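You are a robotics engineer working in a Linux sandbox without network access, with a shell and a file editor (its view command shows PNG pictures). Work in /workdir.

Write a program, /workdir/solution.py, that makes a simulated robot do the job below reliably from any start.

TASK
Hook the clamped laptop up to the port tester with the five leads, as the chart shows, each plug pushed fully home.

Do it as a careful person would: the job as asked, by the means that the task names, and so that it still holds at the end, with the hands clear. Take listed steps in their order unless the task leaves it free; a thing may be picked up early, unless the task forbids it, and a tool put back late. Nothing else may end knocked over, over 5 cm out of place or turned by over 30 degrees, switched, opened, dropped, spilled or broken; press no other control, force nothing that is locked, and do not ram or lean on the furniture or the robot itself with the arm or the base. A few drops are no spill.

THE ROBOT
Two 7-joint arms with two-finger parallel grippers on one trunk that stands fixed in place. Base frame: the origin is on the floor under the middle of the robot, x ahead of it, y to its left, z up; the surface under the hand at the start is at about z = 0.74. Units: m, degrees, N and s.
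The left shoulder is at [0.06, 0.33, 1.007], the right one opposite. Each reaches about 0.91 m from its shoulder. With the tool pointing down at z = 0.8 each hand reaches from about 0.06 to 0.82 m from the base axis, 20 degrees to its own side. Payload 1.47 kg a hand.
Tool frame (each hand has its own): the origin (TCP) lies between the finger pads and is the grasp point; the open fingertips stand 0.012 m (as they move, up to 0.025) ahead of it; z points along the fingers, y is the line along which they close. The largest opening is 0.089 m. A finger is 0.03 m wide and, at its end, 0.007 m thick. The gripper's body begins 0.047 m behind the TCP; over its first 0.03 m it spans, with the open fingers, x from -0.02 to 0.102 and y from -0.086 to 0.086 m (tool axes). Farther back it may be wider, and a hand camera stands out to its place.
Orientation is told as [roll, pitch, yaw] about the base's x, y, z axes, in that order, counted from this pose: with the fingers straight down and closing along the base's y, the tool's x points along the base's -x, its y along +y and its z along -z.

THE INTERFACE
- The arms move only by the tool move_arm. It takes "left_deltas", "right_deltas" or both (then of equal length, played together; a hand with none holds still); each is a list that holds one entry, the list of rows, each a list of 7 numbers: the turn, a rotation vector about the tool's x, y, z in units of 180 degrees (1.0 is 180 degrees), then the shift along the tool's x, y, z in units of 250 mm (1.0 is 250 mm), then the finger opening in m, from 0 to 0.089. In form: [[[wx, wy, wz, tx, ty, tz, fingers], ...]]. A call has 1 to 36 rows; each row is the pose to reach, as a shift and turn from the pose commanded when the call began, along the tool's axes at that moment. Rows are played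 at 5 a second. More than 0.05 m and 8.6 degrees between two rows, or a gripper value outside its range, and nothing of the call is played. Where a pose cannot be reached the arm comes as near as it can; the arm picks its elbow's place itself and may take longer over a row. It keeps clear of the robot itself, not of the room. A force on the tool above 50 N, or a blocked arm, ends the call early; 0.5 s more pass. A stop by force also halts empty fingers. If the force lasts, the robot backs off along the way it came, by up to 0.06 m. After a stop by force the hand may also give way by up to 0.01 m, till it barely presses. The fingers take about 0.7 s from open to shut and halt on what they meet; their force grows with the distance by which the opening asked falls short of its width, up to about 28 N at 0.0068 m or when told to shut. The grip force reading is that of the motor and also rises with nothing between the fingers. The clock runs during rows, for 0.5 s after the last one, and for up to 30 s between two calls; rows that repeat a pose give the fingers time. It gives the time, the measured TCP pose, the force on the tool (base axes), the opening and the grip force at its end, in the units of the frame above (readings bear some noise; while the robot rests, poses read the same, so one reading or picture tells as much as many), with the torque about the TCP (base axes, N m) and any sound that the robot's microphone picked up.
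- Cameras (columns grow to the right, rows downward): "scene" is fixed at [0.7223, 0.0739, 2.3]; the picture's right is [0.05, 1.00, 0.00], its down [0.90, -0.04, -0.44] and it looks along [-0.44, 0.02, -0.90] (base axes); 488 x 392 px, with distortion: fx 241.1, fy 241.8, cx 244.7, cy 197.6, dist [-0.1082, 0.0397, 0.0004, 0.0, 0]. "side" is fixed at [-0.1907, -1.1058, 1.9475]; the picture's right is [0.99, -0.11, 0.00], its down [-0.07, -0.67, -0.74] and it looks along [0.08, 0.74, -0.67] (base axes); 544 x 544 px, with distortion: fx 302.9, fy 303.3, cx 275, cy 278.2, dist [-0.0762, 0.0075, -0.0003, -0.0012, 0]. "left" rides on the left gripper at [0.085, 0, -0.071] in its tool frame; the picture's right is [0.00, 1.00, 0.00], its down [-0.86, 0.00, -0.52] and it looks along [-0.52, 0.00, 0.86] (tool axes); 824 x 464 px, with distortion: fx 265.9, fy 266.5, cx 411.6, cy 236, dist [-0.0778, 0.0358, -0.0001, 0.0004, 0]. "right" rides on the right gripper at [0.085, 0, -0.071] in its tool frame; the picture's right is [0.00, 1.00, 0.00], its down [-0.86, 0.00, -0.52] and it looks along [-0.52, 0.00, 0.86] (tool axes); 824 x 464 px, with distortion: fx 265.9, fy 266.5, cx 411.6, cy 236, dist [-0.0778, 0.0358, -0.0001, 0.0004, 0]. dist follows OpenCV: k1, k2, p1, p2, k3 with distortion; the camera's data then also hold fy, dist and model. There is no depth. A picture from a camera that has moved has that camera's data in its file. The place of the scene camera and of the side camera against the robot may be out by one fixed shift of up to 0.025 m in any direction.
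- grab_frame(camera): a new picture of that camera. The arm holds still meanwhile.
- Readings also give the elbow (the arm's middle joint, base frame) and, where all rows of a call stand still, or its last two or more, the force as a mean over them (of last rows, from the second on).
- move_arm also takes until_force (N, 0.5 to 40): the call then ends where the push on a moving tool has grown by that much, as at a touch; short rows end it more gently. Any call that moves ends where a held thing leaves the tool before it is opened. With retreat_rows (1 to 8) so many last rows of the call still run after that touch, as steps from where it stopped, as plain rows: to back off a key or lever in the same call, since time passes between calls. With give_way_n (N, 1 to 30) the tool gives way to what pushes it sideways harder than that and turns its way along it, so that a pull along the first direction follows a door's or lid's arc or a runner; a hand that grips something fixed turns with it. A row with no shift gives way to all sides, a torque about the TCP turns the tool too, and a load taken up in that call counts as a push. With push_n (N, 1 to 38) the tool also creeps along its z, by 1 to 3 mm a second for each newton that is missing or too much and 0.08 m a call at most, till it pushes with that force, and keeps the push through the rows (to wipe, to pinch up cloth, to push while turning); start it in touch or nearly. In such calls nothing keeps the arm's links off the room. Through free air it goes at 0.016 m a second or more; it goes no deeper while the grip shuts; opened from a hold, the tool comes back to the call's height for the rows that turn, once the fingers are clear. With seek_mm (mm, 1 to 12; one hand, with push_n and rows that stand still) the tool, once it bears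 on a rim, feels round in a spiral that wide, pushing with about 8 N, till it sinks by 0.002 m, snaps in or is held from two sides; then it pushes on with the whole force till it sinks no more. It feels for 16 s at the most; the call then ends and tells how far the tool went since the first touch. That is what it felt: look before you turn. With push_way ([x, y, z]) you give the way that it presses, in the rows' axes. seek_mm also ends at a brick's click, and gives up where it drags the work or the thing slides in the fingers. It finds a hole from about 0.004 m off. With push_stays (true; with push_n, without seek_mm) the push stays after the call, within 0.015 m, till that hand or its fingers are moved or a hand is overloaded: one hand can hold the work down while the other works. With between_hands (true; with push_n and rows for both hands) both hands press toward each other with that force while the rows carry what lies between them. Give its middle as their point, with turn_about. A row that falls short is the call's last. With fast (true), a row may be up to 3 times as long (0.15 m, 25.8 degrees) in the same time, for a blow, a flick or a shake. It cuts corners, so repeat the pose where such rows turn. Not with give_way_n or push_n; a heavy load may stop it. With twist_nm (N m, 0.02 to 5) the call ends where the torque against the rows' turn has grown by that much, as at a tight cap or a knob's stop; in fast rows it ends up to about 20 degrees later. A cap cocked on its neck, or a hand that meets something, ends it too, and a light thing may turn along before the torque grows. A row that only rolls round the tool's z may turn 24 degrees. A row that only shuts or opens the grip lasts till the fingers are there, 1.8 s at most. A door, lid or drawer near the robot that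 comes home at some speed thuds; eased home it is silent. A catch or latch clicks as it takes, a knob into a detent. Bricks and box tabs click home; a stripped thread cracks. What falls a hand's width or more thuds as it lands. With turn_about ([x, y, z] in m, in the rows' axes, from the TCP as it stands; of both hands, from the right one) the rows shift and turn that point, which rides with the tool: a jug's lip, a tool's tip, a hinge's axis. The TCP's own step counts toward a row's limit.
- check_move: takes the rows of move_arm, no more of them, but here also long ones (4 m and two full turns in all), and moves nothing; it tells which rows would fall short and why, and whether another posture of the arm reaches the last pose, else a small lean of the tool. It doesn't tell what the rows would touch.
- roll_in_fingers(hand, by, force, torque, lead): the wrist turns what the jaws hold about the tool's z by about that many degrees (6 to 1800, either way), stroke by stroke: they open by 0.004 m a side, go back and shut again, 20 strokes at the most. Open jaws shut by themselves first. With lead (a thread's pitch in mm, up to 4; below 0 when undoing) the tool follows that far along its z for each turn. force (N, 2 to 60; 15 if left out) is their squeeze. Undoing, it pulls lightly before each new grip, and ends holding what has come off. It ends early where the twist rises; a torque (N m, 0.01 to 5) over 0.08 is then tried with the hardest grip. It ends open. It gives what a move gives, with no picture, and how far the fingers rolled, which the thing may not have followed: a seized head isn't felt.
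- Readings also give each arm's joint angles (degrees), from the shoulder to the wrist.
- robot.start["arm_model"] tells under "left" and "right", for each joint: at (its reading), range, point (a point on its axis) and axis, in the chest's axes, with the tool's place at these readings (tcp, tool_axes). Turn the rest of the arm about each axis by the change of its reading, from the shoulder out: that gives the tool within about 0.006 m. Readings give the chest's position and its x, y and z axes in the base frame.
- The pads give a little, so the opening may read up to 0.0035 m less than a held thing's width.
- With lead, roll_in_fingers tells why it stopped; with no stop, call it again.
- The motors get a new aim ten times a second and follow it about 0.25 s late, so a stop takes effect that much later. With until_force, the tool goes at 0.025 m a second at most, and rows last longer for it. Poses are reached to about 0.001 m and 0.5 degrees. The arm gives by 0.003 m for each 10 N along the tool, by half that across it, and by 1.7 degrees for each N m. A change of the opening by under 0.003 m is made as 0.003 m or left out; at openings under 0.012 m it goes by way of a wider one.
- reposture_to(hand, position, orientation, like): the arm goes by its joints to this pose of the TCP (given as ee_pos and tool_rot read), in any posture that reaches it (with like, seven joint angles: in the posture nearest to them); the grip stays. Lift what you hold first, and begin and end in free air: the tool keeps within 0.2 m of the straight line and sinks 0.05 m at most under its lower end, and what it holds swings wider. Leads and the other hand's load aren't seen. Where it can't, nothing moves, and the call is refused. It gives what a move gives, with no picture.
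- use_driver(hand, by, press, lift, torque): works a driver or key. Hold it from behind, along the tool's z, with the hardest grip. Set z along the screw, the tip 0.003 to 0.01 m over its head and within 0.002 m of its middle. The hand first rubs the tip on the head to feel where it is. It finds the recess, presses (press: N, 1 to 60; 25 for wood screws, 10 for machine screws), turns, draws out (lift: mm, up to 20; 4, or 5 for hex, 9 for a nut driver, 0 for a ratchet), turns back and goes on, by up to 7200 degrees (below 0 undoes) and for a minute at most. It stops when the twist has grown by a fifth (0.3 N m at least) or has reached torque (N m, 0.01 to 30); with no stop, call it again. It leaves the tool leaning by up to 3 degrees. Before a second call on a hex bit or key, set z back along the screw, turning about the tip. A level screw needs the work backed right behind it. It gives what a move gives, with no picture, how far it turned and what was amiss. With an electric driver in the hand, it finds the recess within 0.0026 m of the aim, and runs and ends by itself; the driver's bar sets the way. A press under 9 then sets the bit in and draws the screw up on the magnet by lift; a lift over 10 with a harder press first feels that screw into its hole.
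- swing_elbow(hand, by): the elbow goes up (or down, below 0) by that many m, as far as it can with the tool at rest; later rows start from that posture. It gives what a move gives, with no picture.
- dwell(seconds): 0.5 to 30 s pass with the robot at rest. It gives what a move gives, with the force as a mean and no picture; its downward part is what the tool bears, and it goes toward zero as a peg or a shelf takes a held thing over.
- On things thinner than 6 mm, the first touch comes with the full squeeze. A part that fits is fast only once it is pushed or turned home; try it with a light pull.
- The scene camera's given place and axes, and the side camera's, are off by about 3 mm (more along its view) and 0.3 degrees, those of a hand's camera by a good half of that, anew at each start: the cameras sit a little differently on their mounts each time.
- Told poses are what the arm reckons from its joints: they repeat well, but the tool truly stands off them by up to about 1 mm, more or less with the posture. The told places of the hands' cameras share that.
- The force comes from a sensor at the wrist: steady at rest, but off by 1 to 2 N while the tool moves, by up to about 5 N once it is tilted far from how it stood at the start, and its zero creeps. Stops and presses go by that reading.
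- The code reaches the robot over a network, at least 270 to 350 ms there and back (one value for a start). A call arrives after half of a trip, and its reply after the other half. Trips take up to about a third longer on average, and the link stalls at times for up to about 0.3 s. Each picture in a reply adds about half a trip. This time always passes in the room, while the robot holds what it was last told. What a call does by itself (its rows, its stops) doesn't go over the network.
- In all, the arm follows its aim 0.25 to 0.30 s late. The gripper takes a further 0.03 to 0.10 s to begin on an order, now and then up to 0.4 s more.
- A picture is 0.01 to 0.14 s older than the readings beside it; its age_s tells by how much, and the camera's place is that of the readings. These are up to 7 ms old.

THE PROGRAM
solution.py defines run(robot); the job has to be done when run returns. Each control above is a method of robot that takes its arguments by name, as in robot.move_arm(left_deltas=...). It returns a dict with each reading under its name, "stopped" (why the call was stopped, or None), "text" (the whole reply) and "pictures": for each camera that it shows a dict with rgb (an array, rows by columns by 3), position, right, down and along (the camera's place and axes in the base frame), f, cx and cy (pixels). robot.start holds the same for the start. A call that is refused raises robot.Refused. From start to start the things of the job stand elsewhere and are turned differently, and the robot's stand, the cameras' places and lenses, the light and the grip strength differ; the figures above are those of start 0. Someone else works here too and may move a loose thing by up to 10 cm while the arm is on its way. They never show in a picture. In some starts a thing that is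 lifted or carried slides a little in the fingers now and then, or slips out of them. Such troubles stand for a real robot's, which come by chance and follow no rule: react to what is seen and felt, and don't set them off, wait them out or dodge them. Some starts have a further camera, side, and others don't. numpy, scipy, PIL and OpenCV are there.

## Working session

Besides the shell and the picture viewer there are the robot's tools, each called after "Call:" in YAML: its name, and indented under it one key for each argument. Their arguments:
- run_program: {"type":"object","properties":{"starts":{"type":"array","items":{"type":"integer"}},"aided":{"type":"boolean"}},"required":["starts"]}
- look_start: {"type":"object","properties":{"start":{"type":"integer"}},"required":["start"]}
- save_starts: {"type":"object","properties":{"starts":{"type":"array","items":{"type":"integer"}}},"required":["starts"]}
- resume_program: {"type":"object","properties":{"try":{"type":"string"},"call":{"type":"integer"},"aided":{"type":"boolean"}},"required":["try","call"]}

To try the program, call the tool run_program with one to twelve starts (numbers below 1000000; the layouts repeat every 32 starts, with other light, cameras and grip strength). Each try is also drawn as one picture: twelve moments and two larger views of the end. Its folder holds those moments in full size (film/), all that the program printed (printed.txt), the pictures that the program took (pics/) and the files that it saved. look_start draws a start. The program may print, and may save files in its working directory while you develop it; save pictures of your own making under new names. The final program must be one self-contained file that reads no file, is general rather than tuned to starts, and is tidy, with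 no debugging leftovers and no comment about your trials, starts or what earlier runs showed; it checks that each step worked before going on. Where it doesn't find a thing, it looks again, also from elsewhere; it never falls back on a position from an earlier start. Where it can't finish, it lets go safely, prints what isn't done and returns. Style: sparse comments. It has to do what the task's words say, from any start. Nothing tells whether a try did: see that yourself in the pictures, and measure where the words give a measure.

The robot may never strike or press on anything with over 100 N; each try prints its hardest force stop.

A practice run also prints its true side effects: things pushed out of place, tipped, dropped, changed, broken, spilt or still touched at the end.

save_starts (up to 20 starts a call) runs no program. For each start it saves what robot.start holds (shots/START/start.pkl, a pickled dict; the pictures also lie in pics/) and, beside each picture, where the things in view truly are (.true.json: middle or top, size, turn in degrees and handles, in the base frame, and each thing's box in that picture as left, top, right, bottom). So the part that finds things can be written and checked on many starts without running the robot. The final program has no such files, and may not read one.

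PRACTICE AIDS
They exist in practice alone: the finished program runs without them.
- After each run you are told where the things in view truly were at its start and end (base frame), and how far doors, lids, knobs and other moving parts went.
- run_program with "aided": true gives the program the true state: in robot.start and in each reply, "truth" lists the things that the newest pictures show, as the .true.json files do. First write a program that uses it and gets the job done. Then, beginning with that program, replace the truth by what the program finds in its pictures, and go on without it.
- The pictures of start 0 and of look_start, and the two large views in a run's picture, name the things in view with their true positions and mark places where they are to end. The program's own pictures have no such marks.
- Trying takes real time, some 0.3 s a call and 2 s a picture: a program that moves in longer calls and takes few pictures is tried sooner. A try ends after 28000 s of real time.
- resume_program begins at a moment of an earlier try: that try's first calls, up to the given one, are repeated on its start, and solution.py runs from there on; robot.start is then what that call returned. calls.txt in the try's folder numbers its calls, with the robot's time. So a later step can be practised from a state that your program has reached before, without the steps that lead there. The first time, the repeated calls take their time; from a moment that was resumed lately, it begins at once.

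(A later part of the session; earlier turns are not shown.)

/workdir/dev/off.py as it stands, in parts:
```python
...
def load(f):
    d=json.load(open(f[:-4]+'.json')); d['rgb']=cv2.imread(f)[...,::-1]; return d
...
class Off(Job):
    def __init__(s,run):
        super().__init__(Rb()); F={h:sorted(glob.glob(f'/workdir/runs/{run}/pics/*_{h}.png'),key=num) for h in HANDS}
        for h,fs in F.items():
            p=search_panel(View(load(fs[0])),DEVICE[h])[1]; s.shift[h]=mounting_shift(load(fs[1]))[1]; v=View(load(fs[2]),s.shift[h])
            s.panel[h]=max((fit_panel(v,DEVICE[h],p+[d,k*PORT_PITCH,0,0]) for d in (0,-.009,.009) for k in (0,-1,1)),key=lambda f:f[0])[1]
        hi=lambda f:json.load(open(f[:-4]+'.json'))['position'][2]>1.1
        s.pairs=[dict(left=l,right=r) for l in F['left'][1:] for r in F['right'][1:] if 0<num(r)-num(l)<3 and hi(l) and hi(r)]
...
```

Call:
run_program:
  starts: [329,324,333,336,340,350,343,338,321,330,345,332]

```text
start 329: the program ran to its end; ended at 1358 s after 636 calls; force stops 0; side effects: none; picture: runs/061_start329/film.png
truly, at the start (base frame, m): power lead middle [0.473, 0.009, 0.744]; power plug middle [0.563, 0.112, 0.746], turned -52.0 degrees; power plug middle [0.598, 0.067, 0.746], turned -54.0 degrees; network lead middle [0.433, -0.314, 0.743]; network plug middle [0.552, -0.241, 0.747], turned -70.0 degrees; network plug middle [0.571, -0.295, 0.747], turned -70.0 degrees; video lead middle [0.405, 0.015, 0.745]; video plug middle [0.532, 0.059, 0.746], turned -81.0 degrees; video plug middle [0.544, 0.004, 0.746], turned -89.0 degrees; data lead middle [0.341, 0.22, 0.743]; data plug middle [0.47, 0.268, 0.745], turned -82.0 degrees; data plug middle [0.478, 0.211, 0.745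], turned -82.0 degrees; sound lead middle [0.435, -0.039, 0.744]; sound plug middle [0.573, -0.041, 0.746], turned -106.0 degrees; sound plug middle [0.563, -0.098, 0.745], turned -101.0 degrees; swab tube middle [0.625, -0.387, 0.784], turned -90.0 degrees
truly, at the end (base frame, m): power lead middle [0.519, 0.077, 0.761]; power plug middle [0.621, 0.243, 0.782], turned -90.0 degrees; power plug middle [0.621, -0.084, 0.782], turned -90.0 degrees; network lead middle [0.52, 0.044, 0.759]; network plug middle [0.622, 0.21, 0.782], turned -90.0 degrees; network plug middle [0.622, -0.117, 0.782], turned -90.0 degrees; video lead middle [0.541, 0.017, 0.762]; video plug middle [0.62, 0.176, 0.782], turned 91.0 degrees; video plug middle [0.62, -0.15, 0.782], turned 92.0 degrees; data lead middle [0.532, -0.037, 0.76]; data plug middle [0.62, 0.143, 0.782], turned -90.0 degrees; data plug middle [0.62, -0.216, 0.781], turned -90.0 degrees; sound lead middle [0.531, -0.068, 0.76]; sound plug middle [0.623, 0.111, 0.782], turned -90.0 degrees; sound plug middle [0.623, -0.249, 0.782], turned -91.0 degrees; swab tube middle [0.625, -0.387, 0.784], turned -90.0 degrees
10 filled  Ls Is rd Id Id dn dn rn In In dp dv Lv4~(3)(no21) dv dv dv rv5 Iv! rv! Iv! Iv4! rv5! Iv6! rv8! Lp4~! dp6 dv6 rv! Iv4~! dv6 dv6 dv Iv Lp4~! Lp6~! Lp8~! rp Lp IpPPPPPPPPPP []

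start 324: the program ran to its end; ended at 956 s after 432 calls; force stops 0; side effects: none; picture: runs/061_start324/film.png
truly, at the start (base frame, m): power lead middle [0.298, -0.005, 0.741]; power plug middle [0.433, 0.02, 0.746], turned -92.0 degrees; power plug middle [0.431, -0.038, 0.746], turned -92.0 degrees; network lead middle [0.439, -0.336, 0.744]; network plug middle [0.577, -0.317, 0.747], turned -92.0 degrees; network plug middle [0.572, -0.374, 0.747], turned -92.0 degrees; video lead middle [0.383, 0.006, 0.745]; video plug middle [0.518, -0.008, 0.746], turned -112.0 degrees; video plug middle [0.497, -0.062, 0.746], turned -112.0 degrees; data lead middle [0.479, 0.096, 0.743]; data plug middle [0.6, 0.159, 0.745], turned -75.0 degrees; data plug middle [0.615, 0.103, 0.745], turned -75.0 degrees; sound lead middle [0.421, -0.259, 0.744]; sound plug middle [0.52, -0.162, 0.745], turned -54.0 degrees; sound plug middle [0.554, -0.21, 0.745], turned -58.0 degrees; swab tube middle [0.625, -0.437, 0.784], turned -90.0 degrees
truly, at the end (base frame, m): power lead middle [0.52, 0.029, 0.758]; power plug middle [0.62, 0.193, 0.781], turned -90.0 degrees; power plug middle [0.621, -0.134, 0.782], turned -90.0 degrees; network lead middle [0.518, -0.004, 0.762]; network plug middle [0.622, 0.159, 0.782], turned -90.0 degrees; network plug middle [0.623, -0.167, 0.782], turned -90.0 degrees; video lead middle [0.52, -0.044, 0.758]; video plug middle [0.62, 0.126, 0.782], turned -89.0 degrees; video plug middle [0.62, -0.2, 0.782], turned -88.0 degrees; data lead middle [0.531, -0.086, 0.763]; data plug middle [0.62, 0.093, 0.782], turned -90.0 degrees; data plug middle [0.621, -0.266, 0.782], turned -90.0 degrees; sound lead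 middle [0.529, -0.118, 0.765]; sound plug middle [0.623, -0.299, 0.782], turned 90.0 degrees; sound plug middle [0.623, 0.061, 0.782], turned 91.0 degrees; swab tube middle [0.634, -0.441, 0.784], turned -98.0 degrees
10 filled  Iv Iv dp Ip Ip dd dd rd Id Id Ln dn dn dn rn dn dn In ds ds ds Is IsPPPPPPPPPP []

start 333: the program ran to its end; ended at 946 s after 438 calls; force stops 0; side effects: none; picture: runs/061_start333/film.png
truly, at the start (base frame, m): power lead middle [0.359, 0.096, 0.742]; power plug middle [0.492, 0.124, 0.746], turned -86.0 degrees; power plug middle [0.495, 0.07, 0.746], turned -87.0 degrees; network lead middle [0.469, -0.279, 0.743]; network plug middle [0.601, -0.236, 0.747], turned -84.0 degrees; network plug middle [0.607, -0.294, 0.747], turned -84.0 degrees; video lead middle [0.475, 0.026, 0.744]; video plug middle [0.611, 0.029, 0.746], turned -99.0 degrees; video plug middle [0.602, -0.028, 0.746], turned -99.0 degrees; data lead middle [0.493, 0.15, 0.743]; data plug middle [0.611, 0.184, 0.745], turned -67.0 degrees; data plug middle [0.634, 0.13, 0.745], turned -67.0 degrees; sound lead middle [0.492, -0.115, 0.743]; sound plug middle [0.631, -0.127, 0.745], turned -107.0 degrees; sound plug middle [0.614, -0.183, 0.745], turned -107.0 degrees; swab tube middle [0.675, -0.387, 0.784], turned -90.0 degrees
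truly, at the end (base frame, m): power lead middle [0.569, 0.08, 0.761]; power plug middle [0.671, 0.243, 0.782], turned -90.0 degrees; power plug middle [0.671, -0.084, 0.782], turned -90.0 degrees; network lead middle [0.568, 0.047, 0.763]; network plug middle [0.672, 0.21, 0.782], turned -90.0 degrees; network plug middle [0.672, -0.116, 0.782], turned -90.0 degrees; video lead middle [0.576, 0.007, 0.763]; video plug middle [0.67, -0.15, 0.782], turned 92.0 degrees; video plug middle [0.67, 0.177, 0.781], turned -90.0 degrees; data lead middle [0.581, -0.033, 0.769]; data plug middle [0.67, 0.144, 0.782], turned -90.0 degrees; data plug middle [0.671, -0.216, 0.782], turned -90.0 degrees; sound lead middle [0.579, -0.07, 0.764]; sound plug middle [0.673, 0.111, 0.782], turned -89.0 degrees; sound plug middle [0.673, -0.249, 0.782], turned -90.0 degrees; swab tube middle [0.675, -0.387, 0.784], turned -90.0 degrees
10 filled  Lv! Lv dv5 rv Iv ds ds Is Is dd dd dd rd Id Id Ip Ip dn rn dn In dn InPPPPPPPPPP []

start 336: the program ran to its end; ended at 916 s after 407 calls; force stops 0; side effects: none; picture: runs/061_start336/film.png
truly, at the start (base frame, m): power lead middle [0.413, 0.166, 0.743]; power plug middle [0.551, 0.167, 0.746], turned -102.0 degrees; power plug middle [0.539, 0.11, 0.746], turned -102.0 degrees; network lead middle [0.4, -0.225, 0.744]; network plug middle [0.536, -0.198, 0.747], turned -88.0 degrees; network plug middle [0.536, -0.256, 0.747], turned -91.0 degrees; video lead middle [0.386, 0.0, 0.743]; video plug middle [0.512, 0.055, 0.746], turned -79.0 degrees; video plug middle [0.523, -0.002, 0.746], turned -79.0 degrees; data lead middle [0.472, 0.299, 0.743]; data plug middle [0.605, 0.331, 0.745], turned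 -89.0 degrees; data plug middle [0.607, 0.273, 0.745], turned -89.0 degrees; sound lead middle [0.385, -0.15, 0.744]; sound plug middle [0.507, -0.069, 0.745], turned -63.0 degrees; sound plug middle [0.514, -0.124, 0.745], turned -68.0 degrees; swab tube middle [0.625, -0.387, 0.784], turned -90.0 degrees
truly, at the end (base frame, m): power lead middle [0.519, 0.079, 0.76]; power plug middle [0.62, 0.243, 0.781], turned -90.0 degrees; power plug middle [0.621, -0.084, 0.782], turned -90.0 degrees; network lead middle [0.527, 0.045, 0.774]; network plug middle [0.623, -0.117, 0.782], turned -90.0 degrees; network plug middle [0.622, 0.209, 0.782], turned -90.0 degrees; video lead middle [0.521, 0.014, 0.757]; video plug middle [0.62, 0.177, 0.782], turned -90.0 degrees; video plug middle [0.62, -0.15, 0.781], turned -90.0 degrees; data lead middle [0.53, -0.036, 0.763]; data plug middle [0.62, 0.143, 0.782], turned -90.0 degrees; data plug middle [0.62, -0.216, 0.781], turned -90.0 degrees; sound lead middle [0.53, -0.069, 0.759]; sound plug middle [0.623, 0.111, 0.782], turned -90.0 degrees; sound plug middle [0.623, -0.249, 0.782], turned -90.0 degrees; swab tube middle [0.625, -0.387, 0.784], turned -90.0 degrees
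10 filled  Iv Iv Ls Is dp dp Ip Ip dn^ dn dn4 dd dd dd rd Id Id rn7~ In! In InPPPPPPPPPP ['thud']

start 340: the program ran to its end; ended at 751 s after 344 calls; force stops 0; side effects: none; picture: runs/061_start340/film.png
truly, at the start (base frame, m): power lead middle [0.451, 0.193, 0.747]; power plug middle [0.583, 0.161, 0.746], turned -116.0 degrees; power plug middle [0.558, 0.109, 0.746], turned -116.0 degrees; network lead middle [0.401, -0.191, 0.743]; network plug middle [0.535, -0.231, 0.747], turned -119.0 degrees; network plug middle [0.506, -0.282, 0.747], turned -119.0 degrees; video lead middle [0.332, -0.11, 0.743]; video plug middle [0.464, -0.071, 0.746], turned -84.0 degrees; video plug middle [0.469, -0.129, 0.746], turned -89.0 degrees; data lead middle [0.375, 0.171, 0.743]; data plug middle [0.474, 0.266, 0.745], turned -59.0 degrees; data plug middle [0.505, 0.216, 0.745], turned -59.0 degrees; sound lead middle [0.454, -0.158, 0.745]; sound plug middle [0.586, -0.116, 0.745], turned -84.0 degrees; sound plug middle [0.591, -0.174, 0.745], turned -84.0 degrees; swab tube middle [0.625, -0.387, 0.784], turned -90.0 degrees
truly, at the end (base frame, m): power lead middle [0.518, 0.08, 0.76]; power plug middle [0.621, 0.243, 0.782], turned -90.0 degrees; power plug middle [0.621, -0.084, 0.782], turned -90.0 degrees; network lead middle [0.519, 0.046, 0.762]; network plug middle [0.622, 0.209, 0.782], turned -90.0 degrees; network plug middle [0.622, -0.117, 0.782], turned -90.0 degrees; video lead middle [0.519, 0.013, 0.76]; video plug middle [0.62, 0.177, 0.782], turned -90.0 degrees; video plug middle [0.62, -0.15, 0.782], turned -89.0 degrees; data lead middle [0.53, -0.036, 0.763]; data plug middle [0.62, 0.143, 0.781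], turned -90.0 degrees; data plug middle [0.62, -0.216, 0.781], turned -90.0 degrees; sound lead middle [0.528, -0.069, 0.761]; sound plug middle [0.623, 0.111, 0.782], turned -90.0 degrees; sound plug middle [0.623, -0.248, 0.782], turned -91.0 degrees; swab tube middle [0.625, -0.387, 0.784], turned -90.0 degrees
10 filled  Ip Ip ds Is Is dv Iv(2) Iv rd Id Id dn rn In InPPPPPPPPPP []

start 350: the program ran to its end; ended at 950 s after 442 calls; force stops 0; side effects: none; picture: runs/061_start350/film.png
truly, at the start (base frame, m): power lead middle [0.418, 0.0, 0.743]; power plug middle [0.544, 0.054, 0.746], turned -79.0 degrees; power plug middle [0.556, -0.003, 0.746], turned -80.0 degrees; network lead middle [0.442, -0.372, 0.743]; network plug middle [0.554, -0.288, 0.747], turned -65.0 degrees; network plug middle [0.578, -0.34, 0.747], turned -65.0 degrees; video lead middle [0.413, -0.086, 0.746]; video plug middle [0.552, -0.106, 0.746], turned -107.0 degrees; video plug middle [0.527, -0.158, 0.746], turned -116.0 degrees; data lead middle [0.523, 0.088, 0.743]; data plug middle [0.625, 0.065, 0.745], turned -78.0 degrees; data plug middle [0.637, 0.008, 0.745], turned -78.0 degrees; sound lead middle [0.465, -0.117, 0.743]; sound plug middle [0.603, -0.161, 0.745], turned -119.0 degrees; sound plug middle [0.565, -0.206, 0.745], turned -116.0 degrees
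truly, at the end (base frame, m): power lead middle [0.569, -0.02, 0.76]; power plug middle [0.671, 0.143, 0.781], turned -90.0 degrees; power plug middle [0.671, -0.184, 0.781], turned -90.0 degrees; network lead middle [0.568, -0.054, 0.762]; network plug middle [0.672, 0.109, 0.782], turned -90.0 degrees; network plug middle [0.672, -0.217, 0.781], turned -90.0 degrees; video lead middle [0.57, -0.087, 0.758]; video plug middle [0.67, 0.076, 0.782], turned -88.0 degrees; video plug middle [0.67, -0.25, 0.782], turned -89.0 degrees; data lead middle [0.594, -0.133, 0.755]; data plug middle [0.67, -0.316, 0.781], turned 90.0 degrees; data plug middle [0.67, 0.044, 0.781], turned -90.0 degrees; sound lead middle [0.58, -0.169, 0.762]; sound plug middle [0.673, 0.011, 0.782], turned -90.0 degrees; sound plug middle [0.673, -0.349, 0.782], turned -90.0 degrees; swab tube middle [0.675, -0.487, 0.784], turned -90.0 degrees
10 filled  Ld rd^ Id dv rv rv rv Iv Iv(2) ds Is ds rs Is dp Ip Ip dn rn In dn InPPPPPPPPPP []

start 343: the program ran to its end; ended at 853 s after 384 calls; force stops 0; side effects: none; picture: runs/061_start343/film.png
truly, at the start (base frame, m): power lead middle [0.377, 0.13, 0.744]; power plug middle [0.493, 0.207, 0.746], turned -68.0 degrees; power plug middle [0.502, 0.171, 0.746], turned -61.0 degrees; network lead middle [0.444, -0.245, 0.743]; network plug middle [0.567, -0.182, 0.747], turned -75.0 degrees; network plug middle [0.583, -0.238, 0.747], turned -75.0 degrees; video lead middle [0.388, 0.102, 0.745]; video plug middle [0.519, 0.067, 0.746], turned -122.0 degrees; video plug middle [0.495, 0.016, 0.746], turned -110.0 degrees; data lead middle [0.398, 0.3, 0.743]; data plug middle [0.533, 0.322, 0.745], turned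 -93.0 degrees; data plug middle [0.531, 0.265, 0.745], turned -93.0 degrees; sound lead middle [0.437, -0.059, 0.743]; sound plug middle [0.573, -0.027, 0.745], turned -89.0 degrees; sound plug middle [0.574, -0.085, 0.745], turned -89.0 degrees; swab tube middle [0.625, -0.337, 0.784], turned -90.0 degrees
truly, at the end (base frame, m): power lead middle [0.529, 0.124, 0.763]; power plug middle [0.62, 0.293, 0.781], turned 90.0 degrees; power plug middle [0.621, -0.034, 0.782], turned -90.0 degrees; network lead middle [0.518, 0.097, 0.766]; network plug middle [0.622, 0.26, 0.782], turned -90.0 degrees; network plug middle [0.623, -0.067, 0.782], turned -90.0 degrees; video lead middle [0.521, 0.063, 0.756]; video plug middle [0.62, 0.226, 0.781], turned -90.0 degrees; video plug middle [0.62, -0.099, 0.782], turned -90.0 degrees; data lead middle [0.53, 0.014, 0.764]; data plug middle [0.62, 0.194, 0.781], turned -90.0 degrees; data plug middle [0.62, -0.165, 0.781], turned -90.0 degrees; sound lead middle [0.529, -0.019, 0.762]; sound plug middle [0.623, 0.161, 0.782], turned -90.0 degrees; sound plug middle [0.623, -0.199, 0.782], turned -91.0 degrees; swab tube middle [0.625, -0.337, 0.784], turned -90.0 degrees
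10 filled  Lv dv Iv Lp Ip ds ds Is Is dd rd Id Id dn dn rn In InPPPPPPPPPP []

start 338: the program ran to its end; ended at 884 s after 399 calls; force stops 0; side effects: none; picture: runs/061_start338/film.png
truly, at the start (base frame, m): power lead middle [0.494, 0.147, 0.743]; power plug middle [0.601, 0.159, 0.746], turned -62.0 degrees; power plug middle [0.628, 0.108, 0.746], turned -62.0 degrees; network lead middle [0.418, -0.184, 0.743]; network plug middle [0.537, -0.111, 0.747], turned -70.0 degrees; network plug middle [0.556, -0.165, 0.747], turned -70.0 degrees; video lead middle [0.387, 0.093, 0.743]; video plug middle [0.522, 0.117, 0.746], turned -92.0 degrees; video plug middle [0.52, 0.059, 0.746], turned -92.0 degrees; data lead middle [0.302, 0.34, 0.741]; data plug middle [0.437, 0.362, 0.745], turned -93.0 degrees; data plug middle [0.434, 0.304, 0.745], turned -93.0 degrees; sound lead middle [0.427, -0.074, 0.743]; sound plug middle [0.54, 0.008, 0.745], turned -66.0 degrees; sound plug middle [0.564, -0.045, 0.745], turned -66.0 degrees; swab tube middle [0.625, -0.287, 0.784], turned -90.0 degrees
truly, at the end (base frame, m): power lead middle [0.545, 0.17, 0.768]; power plug middle [0.621, 0.016, 0.781], turned -90.0 degrees; power plug middle [0.62, 0.343, 0.782], turned 91.0 degrees; network lead middle [0.519, 0.146, 0.762]; network plug middle [0.622, 0.31, 0.782], turned -90.0 degrees; network plug middle [0.622, -0.016, 0.782], turned -90.0 degrees; video lead middle [0.52, 0.114, 0.759]; video plug middle [0.62, 0.276, 0.782], turned -90.0 degrees; video plug middle [0.62, -0.05, 0.782], turned -89.0 degrees; data lead middle [0.53, 0.064, 0.765]; data plug middle [0.62, 0.243, 0.782], turned -90.0 degrees; data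 plug middle [0.62, -0.116, 0.782], turned -90.0 degrees; sound lead middle [0.53, 0.031, 0.761]; sound plug middle [0.623, 0.211, 0.782], turned -89.0 degrees; sound plug middle [0.623, -0.149, 0.782], turned -90.0 degrees; swab tube middle [0.625, -0.287, 0.784], turned -90.0 degrees
10 filled  dp Lp Ip dv dv Iv Iv ds ds Is Is dn dn rn In dn In rd Id IdPPPPPPPPPP []

start 321: the program ran to its end; ended at 995 s after 456 calls; force stops 1, the hardest at 58 N; side effects: none; picture: runs/061_start321/film.png
truly, at the start (base frame, m): power lead middle [0.471, 0.201, 0.744]; power plug middle [0.608, 0.199, 0.746], turned -101.0 degrees; power plug middle [0.596, 0.143, 0.746], turned -103.0 degrees; network lead middle [0.512, -0.278, 0.743]; network plug middle [0.621, -0.19, 0.747], turned -63.0 degrees; network plug middle [0.647, -0.242, 0.747], turned -63.0 degrees; video lead middle [0.509, 0.091, 0.743]; video plug middle [0.646, 0.086, 0.746], turned -104.0 degrees; video plug middle [0.632, 0.03, 0.746], turned -104.0 degrees; data lead middle [0.528, 0.253, 0.743]; data plug middle [0.65, 0.315, 0.745], turned -75.0 degrees; data plug middle [0.665, 0.259, 0.745], turned -75.0 degrees; sound lead middle [0.467, -0.067, 0.743]; sound plug middle [0.599, -0.023, 0.745], turned -83.0 degrees; sound plug middle [0.606, -0.08, 0.745], turned -83.0 degrees; swab tube middle [0.675, -0.337, 0.784], turned -90.0 degrees
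truly, at the end (base frame, m): power lead middle [0.569, 0.129, 0.76]; power plug middle [0.671, 0.293, 0.782], turned -90.0 degrees; power plug middle [0.671, -0.034, 0.781], turned -90.0 degrees; network lead middle [0.568, 0.096, 0.763]; network plug middle [0.672, 0.26, 0.781], turned -90.0 degrees; network plug middle [0.672, -0.067, 0.782], turned -90.0 degrees; video lead middle [0.57, 0.064, 0.757]; video plug middle [0.67, 0.227, 0.782], turned -90.0 degrees; video plug middle [0.67, -0.099, 0.782], turned -90.0 degrees; data lead middle [0.58, 0.014, 0.764]; data plug middle [0.67, 0.194, 0.781], turned -90.0 degrees; data plug middle [0.67, -0.166, 0.782], turned -90.0 degrees; sound lead middle [0.58, -0.019, 0.761]; sound plug middle [0.673, 0.161, 0.782], turned -90.0 degrees; sound plug middle [0.673, -0.199, 0.782], turned -90.0 degrees; swab tube middle [0.675, -0.337, 0.784], turned -90.0 degrees
10 filled  Iv Iv ds ds Is! Is Is dp dp rp rp Ip Ip dd dd rd Id Id dn dn dn dn rn In InPPPPPPPPPP []

start 330: the program ran to its end; ended at 1043 s after 496 calls; force stops 0; side effects: none; picture: runs/061_start330/film.png
truly, at the start (base frame, m): power lead middle [0.467, 0.105, 0.743]; power plug middle [0.594, 0.156, 0.746], turned -80.0 degrees; power plug middle [0.604, 0.099, 0.746], turned -80.0 degrees; network lead middle [0.542, -0.347, 0.743]; network plug middle [0.649, -0.258, 0.747], turned -62.0 degrees; network plug middle [0.676, -0.31, 0.747], turned -62.0 degrees; video lead middle [0.453, -0.068, 0.743]; video plug middle [0.59, -0.066, 0.746], turned -101.0 degrees; video plug middle [0.578, -0.123, 0.746], turned -101.0 degrees; data lead middle [0.539, 0.191, 0.743]; data plug middle [0.665, 0.236, 0.745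], turned -77.0 degrees; data plug middle [0.678, 0.179, 0.745], turned -77.0 degrees; sound lead middle [0.52, -0.183, 0.743]; sound plug middle [0.649, -0.129, 0.745], turned -79.0 degrees; sound plug middle [0.66, -0.186, 0.745], turned -79.0 degrees; screen cloth middle [0.525, -0.525, 0.756], its own corners [[0.497, -0.408, 0.741], [0.529, -0.502, 0.741], [0.615, -0.65, 0.743], [0.46, -0.497, 0.742]], 28% lying open
truly, at the end (base frame, m): power lead middle [0.619, 0.079, 0.759]; power plug middle [0.721, 0.243, 0.781], turned -90.0 degrees; power plug middle [0.721, -0.084, 0.781], turned -90.0 degrees; network lead middle [0.618, 0.046, 0.763]; network plug middle [0.722, 0.21, 0.781], turned -90.0 degrees; network plug middle [0.722, -0.116, 0.781], turned -90.0 degrees; video lead middle [0.619, 0.011, 0.759]; video plug middle [0.72, 0.176, 0.782], turned -88.0 degrees; video plug middle [0.72, -0.15, 0.782], turned -88.0 degrees; data lead middle [0.63, -0.035, 0.764]; data plug middle [0.72, 0.143, 0.782], turned -90.0 degrees; data plug middle [0.72, -0.216, 0.781], turned -90.0 degrees; sound lead middle [0.63, -0.069, 0.76]; sound plug middle [0.723, 0.111, 0.782], turned -90.0 degrees; sound plug middle [0.723, -0.249, 0.782], turned -90.0 degrees; swab tube middle [0.725, -0.387, 0.784], turned -90.0 degrees
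10 filled  Is rs Is dv dv Iv Iv dp rp rp Ip Ip dd dd rd Id dd Id! rd dd Id dn dn dn dn rn In InPPPPPPPPPP []

start 345: the program ran to its end; ended at 785 s after 363 calls; force stops 0; side effects: none; picture: runs/061_start345/film.png
truly, at the start (base frame, m): power lead middle [0.36, 0.118, 0.743]; power plug middle [0.488, 0.168, 0.746], turned -81.0 degrees; power plug middle [0.497, 0.11, 0.746], turned -81.0 degrees; network lead middle [0.391, -0.258, 0.743]; network plug middle [0.529, -0.245, 0.747], turned -97.0 degrees; network plug middle [0.523, -0.302, 0.747], turned -97.0 degrees; video lead middle [0.457, -0.077, 0.746]; video plug middle [0.522, 0.049, 0.746], turned -43.0 degrees; video plug middle [0.562, 0.006, 0.747], turned -39.0 degrees; data lead middle [0.478, 0.246, 0.743]; data plug middle [0.601, 0.306, 0.745], turned -76.0 degrees; data plug middle [0.615, 0.25, 0.745], turned -76.0 degrees; sound lead middle [0.441, -0.036, 0.743]; sound plug middle [0.577, -0.064, 0.745], turned -111.0 degrees; sound plug middle [0.555, -0.119, 0.745], turned -110.0 degrees; swab tube middle [0.625, -0.387, 0.784], turned -90.0 degrees
truly, at the end (base frame, m): power lead middle [0.519, 0.08, 0.76]; power plug middle [0.621, 0.243, 0.782], turned -90.0 degrees; power plug middle [0.621, -0.084, 0.782], turned -90.0 degrees; network lead middle [0.519, 0.046, 0.761]; network plug middle [0.622, 0.21, 0.782], turned -90.0 degrees; network plug middle [0.622, -0.117, 0.782], turned -90.0 degrees; video lead middle [0.52, 0.012, 0.76]; video plug middle [0.62, 0.176, 0.782], turned -90.0 degrees; video plug middle [0.62, -0.15, 0.782], turned -89.0 degrees; data lead middle [0.53, -0.036, 0.764]; data plug middle [0.62, 0.143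, 0.781], turned -90.0 degrees; data plug middle [0.62, -0.215, 0.782], turned -90.0 degrees; sound lead middle [0.531, -0.07, 0.76]; sound plug middle [0.623, 0.111, 0.782], turned -90.0 degrees; sound plug middle [0.623, -0.249, 0.782], turned -90.0 degrees; swab tube middle [0.625, -0.387, 0.784], turned -90.0 degrees
10 filled  Iv(3) Iv ds Is Is dp Ip Ip dn rn In In dd rd Id! Id IdPPPPPPPPPP ['thud']

start 332: the program ran to its end; ended at 838 s after 384 calls; force stops 0; side effects: none; picture: runs/061_start332/film.png
truly, at the start (base frame, m): power lead middle [0.456, 0.115, 0.743]; power plug middle [0.585, 0.162, 0.746], turned -82.0 degrees; power plug middle [0.593, 0.104, 0.746], turned -82.0 degrees; network lead middle [0.571, -0.348, 0.743]; network plug middle [0.695, -0.285, 0.747], turned -75.0 degrees; network plug middle [0.71, -0.341, 0.747], turned -75.0 degrees; video lead middle [0.488, -0.059, 0.744]; video plug middle [0.615, -0.002, 0.746], turned -69.0 degrees; video plug middle [0.617, -0.039, 0.746], turned -70.0 degrees; data lead middle [0.487, 0.238, 0.743]; data plug middle [0.606, 0.306, 0.745], turned -73.0 degrees; data plug middle [0.623, 0.25, 0.745], turned -73.0 degrees; sound lead middle [0.542, -0.128, 0.743]; sound plug middle [0.682, -0.12, 0.745], turned -95.0 degrees; sound plug middle [0.673, -0.177, 0.745], turned -99.0 degrees; screen cloth middle [0.525, -0.525, 0.756], its own corners [[0.497, -0.408, 0.741], [0.529, -0.502, 0.741], [0.615, -0.65, 0.743], [0.46, -0.497, 0.742]], 28% lying open
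truly, at the end (base frame, m): power lead middle [0.619, 0.08, 0.759]; power plug middle [0.72, 0.243, 0.781], turned -90.0 degrees; power plug middle [0.721, -0.084, 0.782], turned -90.0 degrees; network lead middle [0.618, 0.046, 0.763]; network plug middle [0.722, 0.21, 0.782], turned -90.0 degrees; network plug middle [0.722, -0.116, 0.782], turned -90.0 degrees; video lead middle [0.62, 0.013, 0.758]; video plug middle [0.72, 0.177, 0.782], turned -90.0 degrees; video plug middle [0.72, -0.15, 0.782], turned -89.0 degrees; data lead middle [0.63, -0.036, 0.764]; data plug middle [0.72, 0.143, 0.781], turned -90.0 degrees; data plug middle [0.721, -0.216, 0.782], turned -90.0 degrees; sound lead middle [0.63, -0.07, 0.762]; sound plug middle [0.723, 0.111, 0.782], turned -89.0 degrees; sound plug middle [0.723, -0.249, 0.782], turned -90.0 degrees; swab tube middle [0.725, -0.387, 0.784], turned -90.0 degrees
10 filled  Iv Iv dp Ip dp Ip ds ds Is Is dd rd Id Id dn dn rn In InPPPPPPPPPP []
```

```bash
cd /workdir; echo 321; grep -B8 -A8 "stopped" runs/061_start321/log.txt | cut -c1-170; echo 324; grep -v "push\|fit_plug\|repost\|again" runs/061_start324/log.txt | sed -n '14,40p' | cut -c1-150; for s in 336 345; do echo $s; grep -B4 -A5 thud runs/061_start$s/log.txt | cut -c1-150; done; echo 329;  grep -v "push\|repost\|again" runs/061_start329/log.txt | sed -n '22,200p' | cut -c1-120
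```

```text
321
1 t=70 call 29 plug_in video c0.1 (0.04 0.03 22) left 
    fit_plug 0.63 
   push 15 from [ 1.2 -0.1 -0.2] by [ 5.6 -0.3  0.1]  [-1.9, -0.9, -0.4] None
   push 21 from [ 6.8 -0.4 -0.1] by [ 1.5 -0.1 -0.3] snap [0.4, -2.7, -0.6] None
2 t=114 call 48 drag sound c1.3 right (0.18 -0.09 6)>(0.30 -0.10 6)
3 t=142 call 59 drag sound c1.2 right (0.13 -0.14 11)>(0.22 -0.16 11)
4 t=166 call 70 plug_in sound c0.2 (0.17 -0.15 14) right 
    fit_plug 0.72 
  !! stopped stopped in row 1 (right hand): the force on the tool passed its limit at 58 N (the readings are from after the call 75
   !! opening 0.0
   !! pick failed
5 t=185 call 81 plug_in sound c0.2 (0.17 -0.12 28) right 
    fit_plug 0.73 
   push 15 from [-0.2 -0.7 -0.4] by [13.5  1.2  0.1] snap [2.4, 4.2, -1.7] None
6 t=219 call 97 plug_in sound c0.3 (0.19 -0.07 62) left 
    fit_plug 0.69 
   push 15 from [ 1.8 -0.2  0.1] by [11.8 -0.4  0.1] snap [-2.3, -0.8, 0.1] None
324
8 t=290 call 130 plug_in data c0.2 (0.19 0.17 4) left 
9 t=330 call 148 plug_in data c0.3 (0.22 -0.01 -73) right 
10 t=374 call 167 LIFT network c0.2 right 0.0 (0.06 -0.33 1) via (0.21 -0.28 0) tail (0.27 0.02 0)
11 t=449 call 191 drag network c1.8 right (0.32 -0.14 -60)>(0.26 -0.28 -33)
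12 t=474 call 202 drag network c2.7 right (0.27 -0.26 -46)>(0.16 -0.38 -24)
13 t=500 call 213 drag network c2.2 right (0.17 -0.33 -24)>(0.09 -0.38 -24)
14 t=522 call 224 relay network c1.5 (0.18 -0.38 170) ('right', 180, -15)  >(0.23 0.00 35)
15 t=553 call 239 drag network c1.1 right (0.26 -0.04 59)>(0.28 -0.06 59)
16 t=574 call 250 drag network c1.1 left (0.27 -0.05 64)>(0.29 -0.08 64)
17 t=596 call 261 plug_in network c0.4 (0.27 -0.04 70) left 
18 t=640 call 280 drag sound c1.6 left (0.21 -0.17 54)>(0.29 -0.23 47)
19 t=666 call 291 drag sound c1.8 left (0.16 -0.13 63)>(0.27 -0.15 31)
20 t=687 call 302 drag sound c2.6 right (0.20 -0.27 -89)>(0.24 -0.36 -89)
21 t=711 call 313 plug_in sound c0.3 (0.21 -0.17 68) left 
22 t=748 call 329 plug_in sound c0.2 (0.14 -0.17 -71) right 
336
    fit_plug 0.69 
  reposture right
18 t=651 call 276 plug_in network c0.3 (0.25 -0.22 -47) right 
    fit_plug 0.85 
  !! heard thud call 282
  !! stopped stopped in row 4 (right hand): the held thing left the tool; the commanded pose is now the measured one call 282
   !! opening 0.0
   !! pick failed
19 t=669 call 287 plug_in network c2.3 (0.25 -0.22 -44) right 
    fit_plug 0.84 
345
13 t=490 call 217 relay data c1.5 (0.14 0.20 14) ('left', 0, -15)  >(0.23 0.00 -35)
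    fit_plug 0.99 
14 t=518 call 232 plug_in data c0.2 (0.16 0.28 22) left 
    fit_plug 0.97 
  !! heard thud call 238
  !! stopped stopped in row 4 (left hand): the held thing left the tool; the commanded pose is now the measured one call 238
   !! opening 0.0
   !! pick failed
15 t=538 call 243 plug_in data c0.2 (0.15 0.22 4) left 
    fit_plug 1.00 
329
9 t=380 call 159 plug_in network c0.3 (0.28 0.02 97) left 
    fit_plug 0.76 
10 t=419 call 177 drag power c2.7 right (0.18 -0.06 33)>(0.31 -0.28 33)
11 t=452 call 189 drag video c2.8 right (0.27 -0.05 -44)>(0.29 0.21 -58)
12 t=486 call 201 LIFT video c3.7 right 0.045 (0.23 0.03 -84) via (0.21 0.08 0) tail (0.22 -0.00 0)
    fit_plug 0.89 
13 t=590 call 238 drag video c2.4 right (0.21 -0.04 -3)>(0.18 -0.09 -38)
14 t=610 call 249 drag video c2.5 right (0.09 -0.03 28)>(0.06 -0.02 29)
15 t=628 call 260 drag video c3.2 right (0.08 -0.01 20)>(0.07 0.02 25)
16 t=649 call 271 relay video c4.6 (0.20 -0.08 -139) ('right', 0, -15)  >(0.22 -0.01 35)
    fit_plug 0.90 
17 t=678 call 286 plug_in video c0.4 (0.26 -0.13 -31) left 
    fit_plug 0.77 
   !! opening 0.024
   !! opening 0.024
   !! pick failed
18 t=694 call 296 relay video c1.6 (0.26 -0.13 -32) ('right', 0, -15)  >(0.22 -0.02 35)
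    fit_plug 0.82 
   !! opening 0.0244
   !! opening 0.0244
   !! pick failed
19 t=711 call 306 plug_in video c2.4 (0.26 -0.13 -32) left 
    fit_plug 0.77 
   !! opening 0.024
   !! opening 0.024
   !! pick failed
20 t=727 call 316 plug_in video c4.4 (0.26 -0.13 -33) left 
    fit_plug 0.80 
   !! opening 0.024
   !! opening 0.024
   !! pick failed
21 t=744 call 326 relay video c4.6 (0.26 -0.13 -34) ('left', 0, -15)  >(0.22 -0.02 35)
    fit_plug 0.81 
   !! opening 0.024
   !! opening 0.024
   !! pick failed
22 t=761 call 336 plug_in video c6.4 (0.26 -0.13 -35) left 
    fit_plug 0.80 
   !! opening 0.024
   !! opening 0.024
   !! pick failed
23 t=778 call 346 relay video c8.1 (0.26 -0.14 -36) ('left', 180, -15)  >(0.22 -0.01 -15)
    fit_plug 0.68 
   !! opening 0.0244
   !! opening 0.0244
   !! pick failed
24 t=799 call 356 LIFT power c3.5 left 0.015 (0.22 0.11 60) via (0.21 0.10 0) tail (0.27 0.07 0)
    fit_plug 0.59 
   !! opening 0.0141
   !! opening 0.0141
   !! pick failed
25 t=818 call 367 drag power c6.2 left (0.30 -0.00 61)>(0.29 -0.03 71)
26 t=839 call 378 drag video c6.1 right (0.24 -0.03 26)>(0.23 0.03 26)
27 t=861 call 389 relay video c3.1 (0.26 -0.05 -41) ('right', 0, 0)  >(0.22 -0.02 35)
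    fit_plug 0.76 
   !! opening 0.024
   !! opening 0.024
   !! pick failed
28 t=877 call 399 plug_in video c3.8 (0.26 -0.05 -41) left 0.045
    fit_plug 0.71 
   !! opening 0.024
   !! opening 0.024
   !! pick failed
29 t=898 call 410 drag video c5.8 left (0.23 0.03 2)>(0.18 0.10 -4)
30 t=920 call 421 drag video c5.9 left (0.20 0.09 -6)>(0.14 0.15 -12)
31 t=940 call 432 drag video c2.2 left (0.19 0.14 36)>(0.14 0.22 36)
32 t=962 call 443 plug_in video c0.7 (0.18 0.22 169) left 
    fit_plug 0.79 
33 t=1008 call 462 LIFT power c3.6 right 0.015 (0.26 0.12 68) via (0.21 0.06 0) tail (0.25 0.05 0)
    fit_plug 0.68 
   !! opening 0.0141
   !! opening 0.0141
   !! pick failed
34 t=1027 call 473 LIFT power c5.6 left 0.015 (0.26 0.11 63) via (0.21 0.10 0) tail (0.24 -0.00 0)
    fit_plug 0.63 
   !! opening 0.0141
   !! opening 0.0141
   !! pick failed
35 t=1044 call 484 LIFT power c7.6 left 0.015 (0.26 0.11 60) via (0.21 0.10 0) tail (0.25 -0.00 0)
    fit_plug 0.63 
   !! opening 0.0136
   !! opening 0.0136
   !! pick failed
36 t=1063 call 495 relay power c3.0 (0.27 0.07 -97) ('right', 0, 0)  >(0.23 0.00 -35)
    fit_plug 0.63 
37 t=1089 call 510 LIFT power c0.2 left 0.0 (0.24 0.08 108) via (0.21 -0.02 0) tail (0.27 -0.00 0)
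    fit_plug 0.64 
38 t=1159 call 534 plug_in power c0.3 (0.25 0.03 -84) right 
    fit_plug 0.71 
```

```bash
cd /workdir; cat dev/ms.py; python - <<'EOF'
import cv2,glob,numpy as np,json
num=lambda f:int(f.split('/')[-1].split('_')[0])
def near(run):
    fs=sorted(glob.glob(f'runs/{run}/pics/*.png'),key=num)[6:]
    return [f for f in fs if json.load(open(f[:-4]+'.json'))['position'][2]<1.0]
a=near('061_start329'); b=near('061_start321'); print([f[-13:-4] for f in a], [f[-13:-4] for f in b[:6]])
pick=[a[i] for i in (10,11,17,18,19,21,22,23)]+b[3:5]
ims=[cv2.putText(cv2.resize(cv2.imread(f)[60:300,272:552],None,fx=1.3,fy=1.3),f[-13:-4],(3,20),0,.6,(0,0,255),2) for f in pick]
cv2.imwrite('v/a.png',np.vstack([np.hstack(ims[:5]),np.hstack(ims[5:])]))
ms=[cv2.imread(f'runs/061_start324/m{k:02d}.png') for k in (10,11,12,13,14,15)]; print(ms[0].shape)
cv2.imwrite('v/b.png',np.vstack([np.hstack([m[:,m.shape[1]//2-60:] for m in ms[i:i+3]]) for i in (0,3)]))
EOF
```

```text
import sys,glob; sys.path.insert(0,'dev'); import mont
r=sys.argv[1]; ks=[int(k) for k in sys.argv[2:]]
fs=[f'runs/{r}/m{k:02d}.png' for k in ks]
mont.mont(fs,'v/a.png',3 if len(fs)>4 else 2,z=0.7 if len(fs)>4 else 1)
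['/006_left', '007_right', '/018_left', '049_right', '/071_left', '/089_left', '111_right', '160_right', '177_right', '/197_left', '243_right', '318_right', '/334_left', '345_right', '/355_left', '/365_left', '/376_left', '/386_left', '/397_left', '/407_left', '441_right', '/452_left', '/498_left', '518_right', '/529_left', '/540_left', '552_right', '/567_left', '592_right'] ['/006_left', '007_right', '018_right', '/042_left', '093_right', '105_right']
(370, 960, 3)
```

View /workdir/v/a.png

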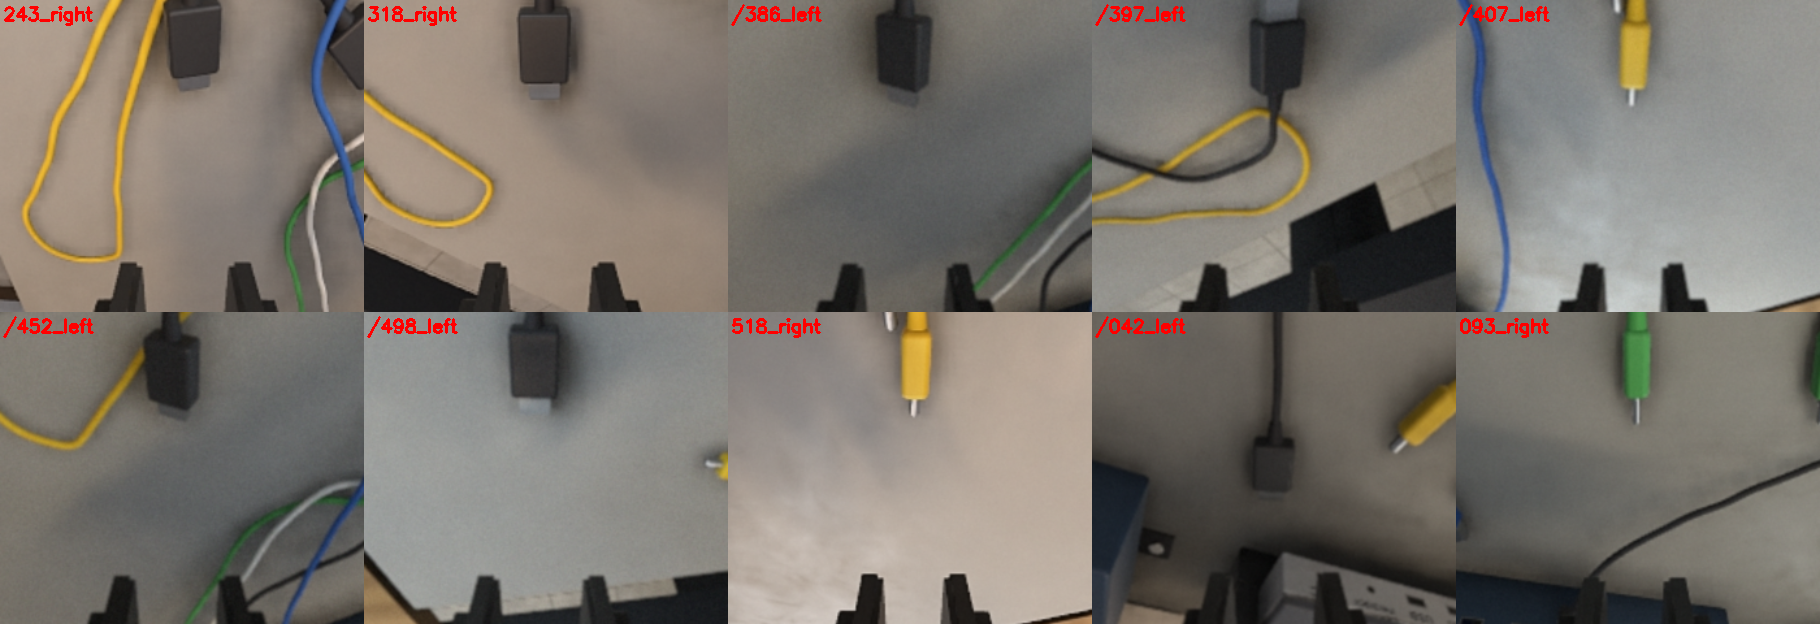

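View /workdir/v/b.png

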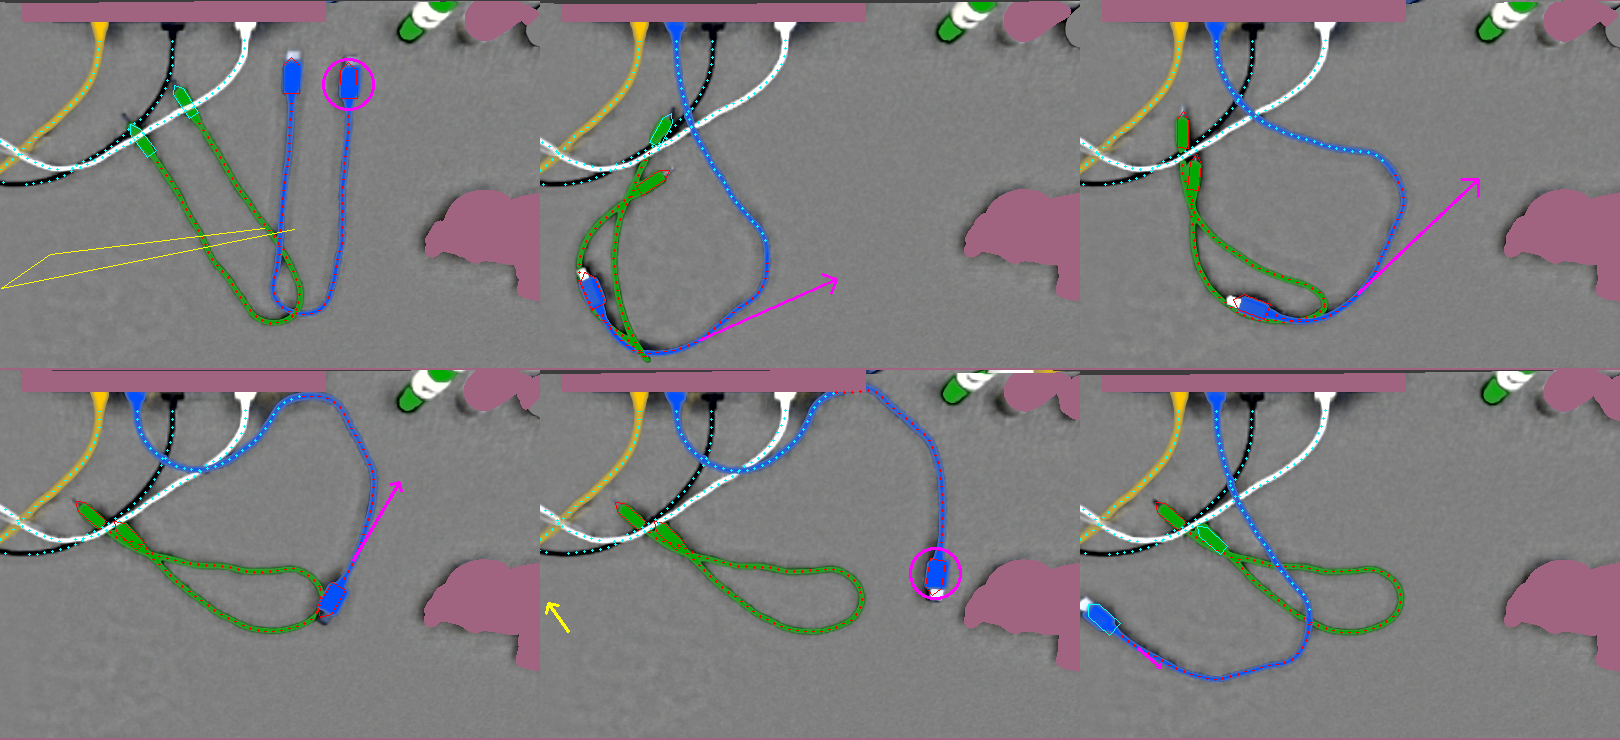

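```bash
cd /workdir; ls dev runs | head -120; wc -l dev/p?.py solution.py
```

```text
dev:
base.py
build.sh
bw.sh
bx.sh
cal.pkl
chart.py
chk.py
dbg.py
drags.pkl
draw.py
ds.py
ed.py
fuzz.py
last.py
lay.py
lg.sh
mont.py
ms.py
near.pkl
off.py
p1.py
p2.py
p3.py
p4.py
p5.py
p6.py
pl.sh
rp.py
seq.py
st.py
t1.py
t10.py
t11.py
t12.py
t13.py
t14.py
t15.py
t16.py
t17.py
t18.py
t19.py
t2.py
t20.py
t21.py
t22.py
t23.py
t24.py
t25.py
t26.py
t27.py
t3.py
t30.py
t31.py
t32.py
t33.py
t34.py
t4.py
t5.py
t6.py
t7.py
t8.py
t9.py
vis.py
x1.py
x10.py
x11.py
x12.py
x13.py
x14.py
x15.py
x16.py
x2.py
x20.py
x21.py
x22.py
x23.py
x3.py
x4.py
x5.py
x6.py
x7.py
x8.py
x9.py

runs:
002_start0
003_start0
004_start0
005_start0
006_start0
007_start0
008_start0
009_start0
010_start0
011_start0
011_start1
011_start10
011_start11
011_start2
011_start3
011_start4
011_start5
011_start6
011_start7
011_start8
011_start9
012_start4
012_start7
012_start8
012_start9
013_start3
013_start4
013_start7
013_start9
014_start0
014_start12
014_start8
015_start3
015_start8
   136 dev/p1.py
    66 dev/p2.py
    32 dev/p3.py
   247 dev/p4.py
   425 dev/p5.py
   257 dev/p6.py
  1279 solution.py
  2442 total
```

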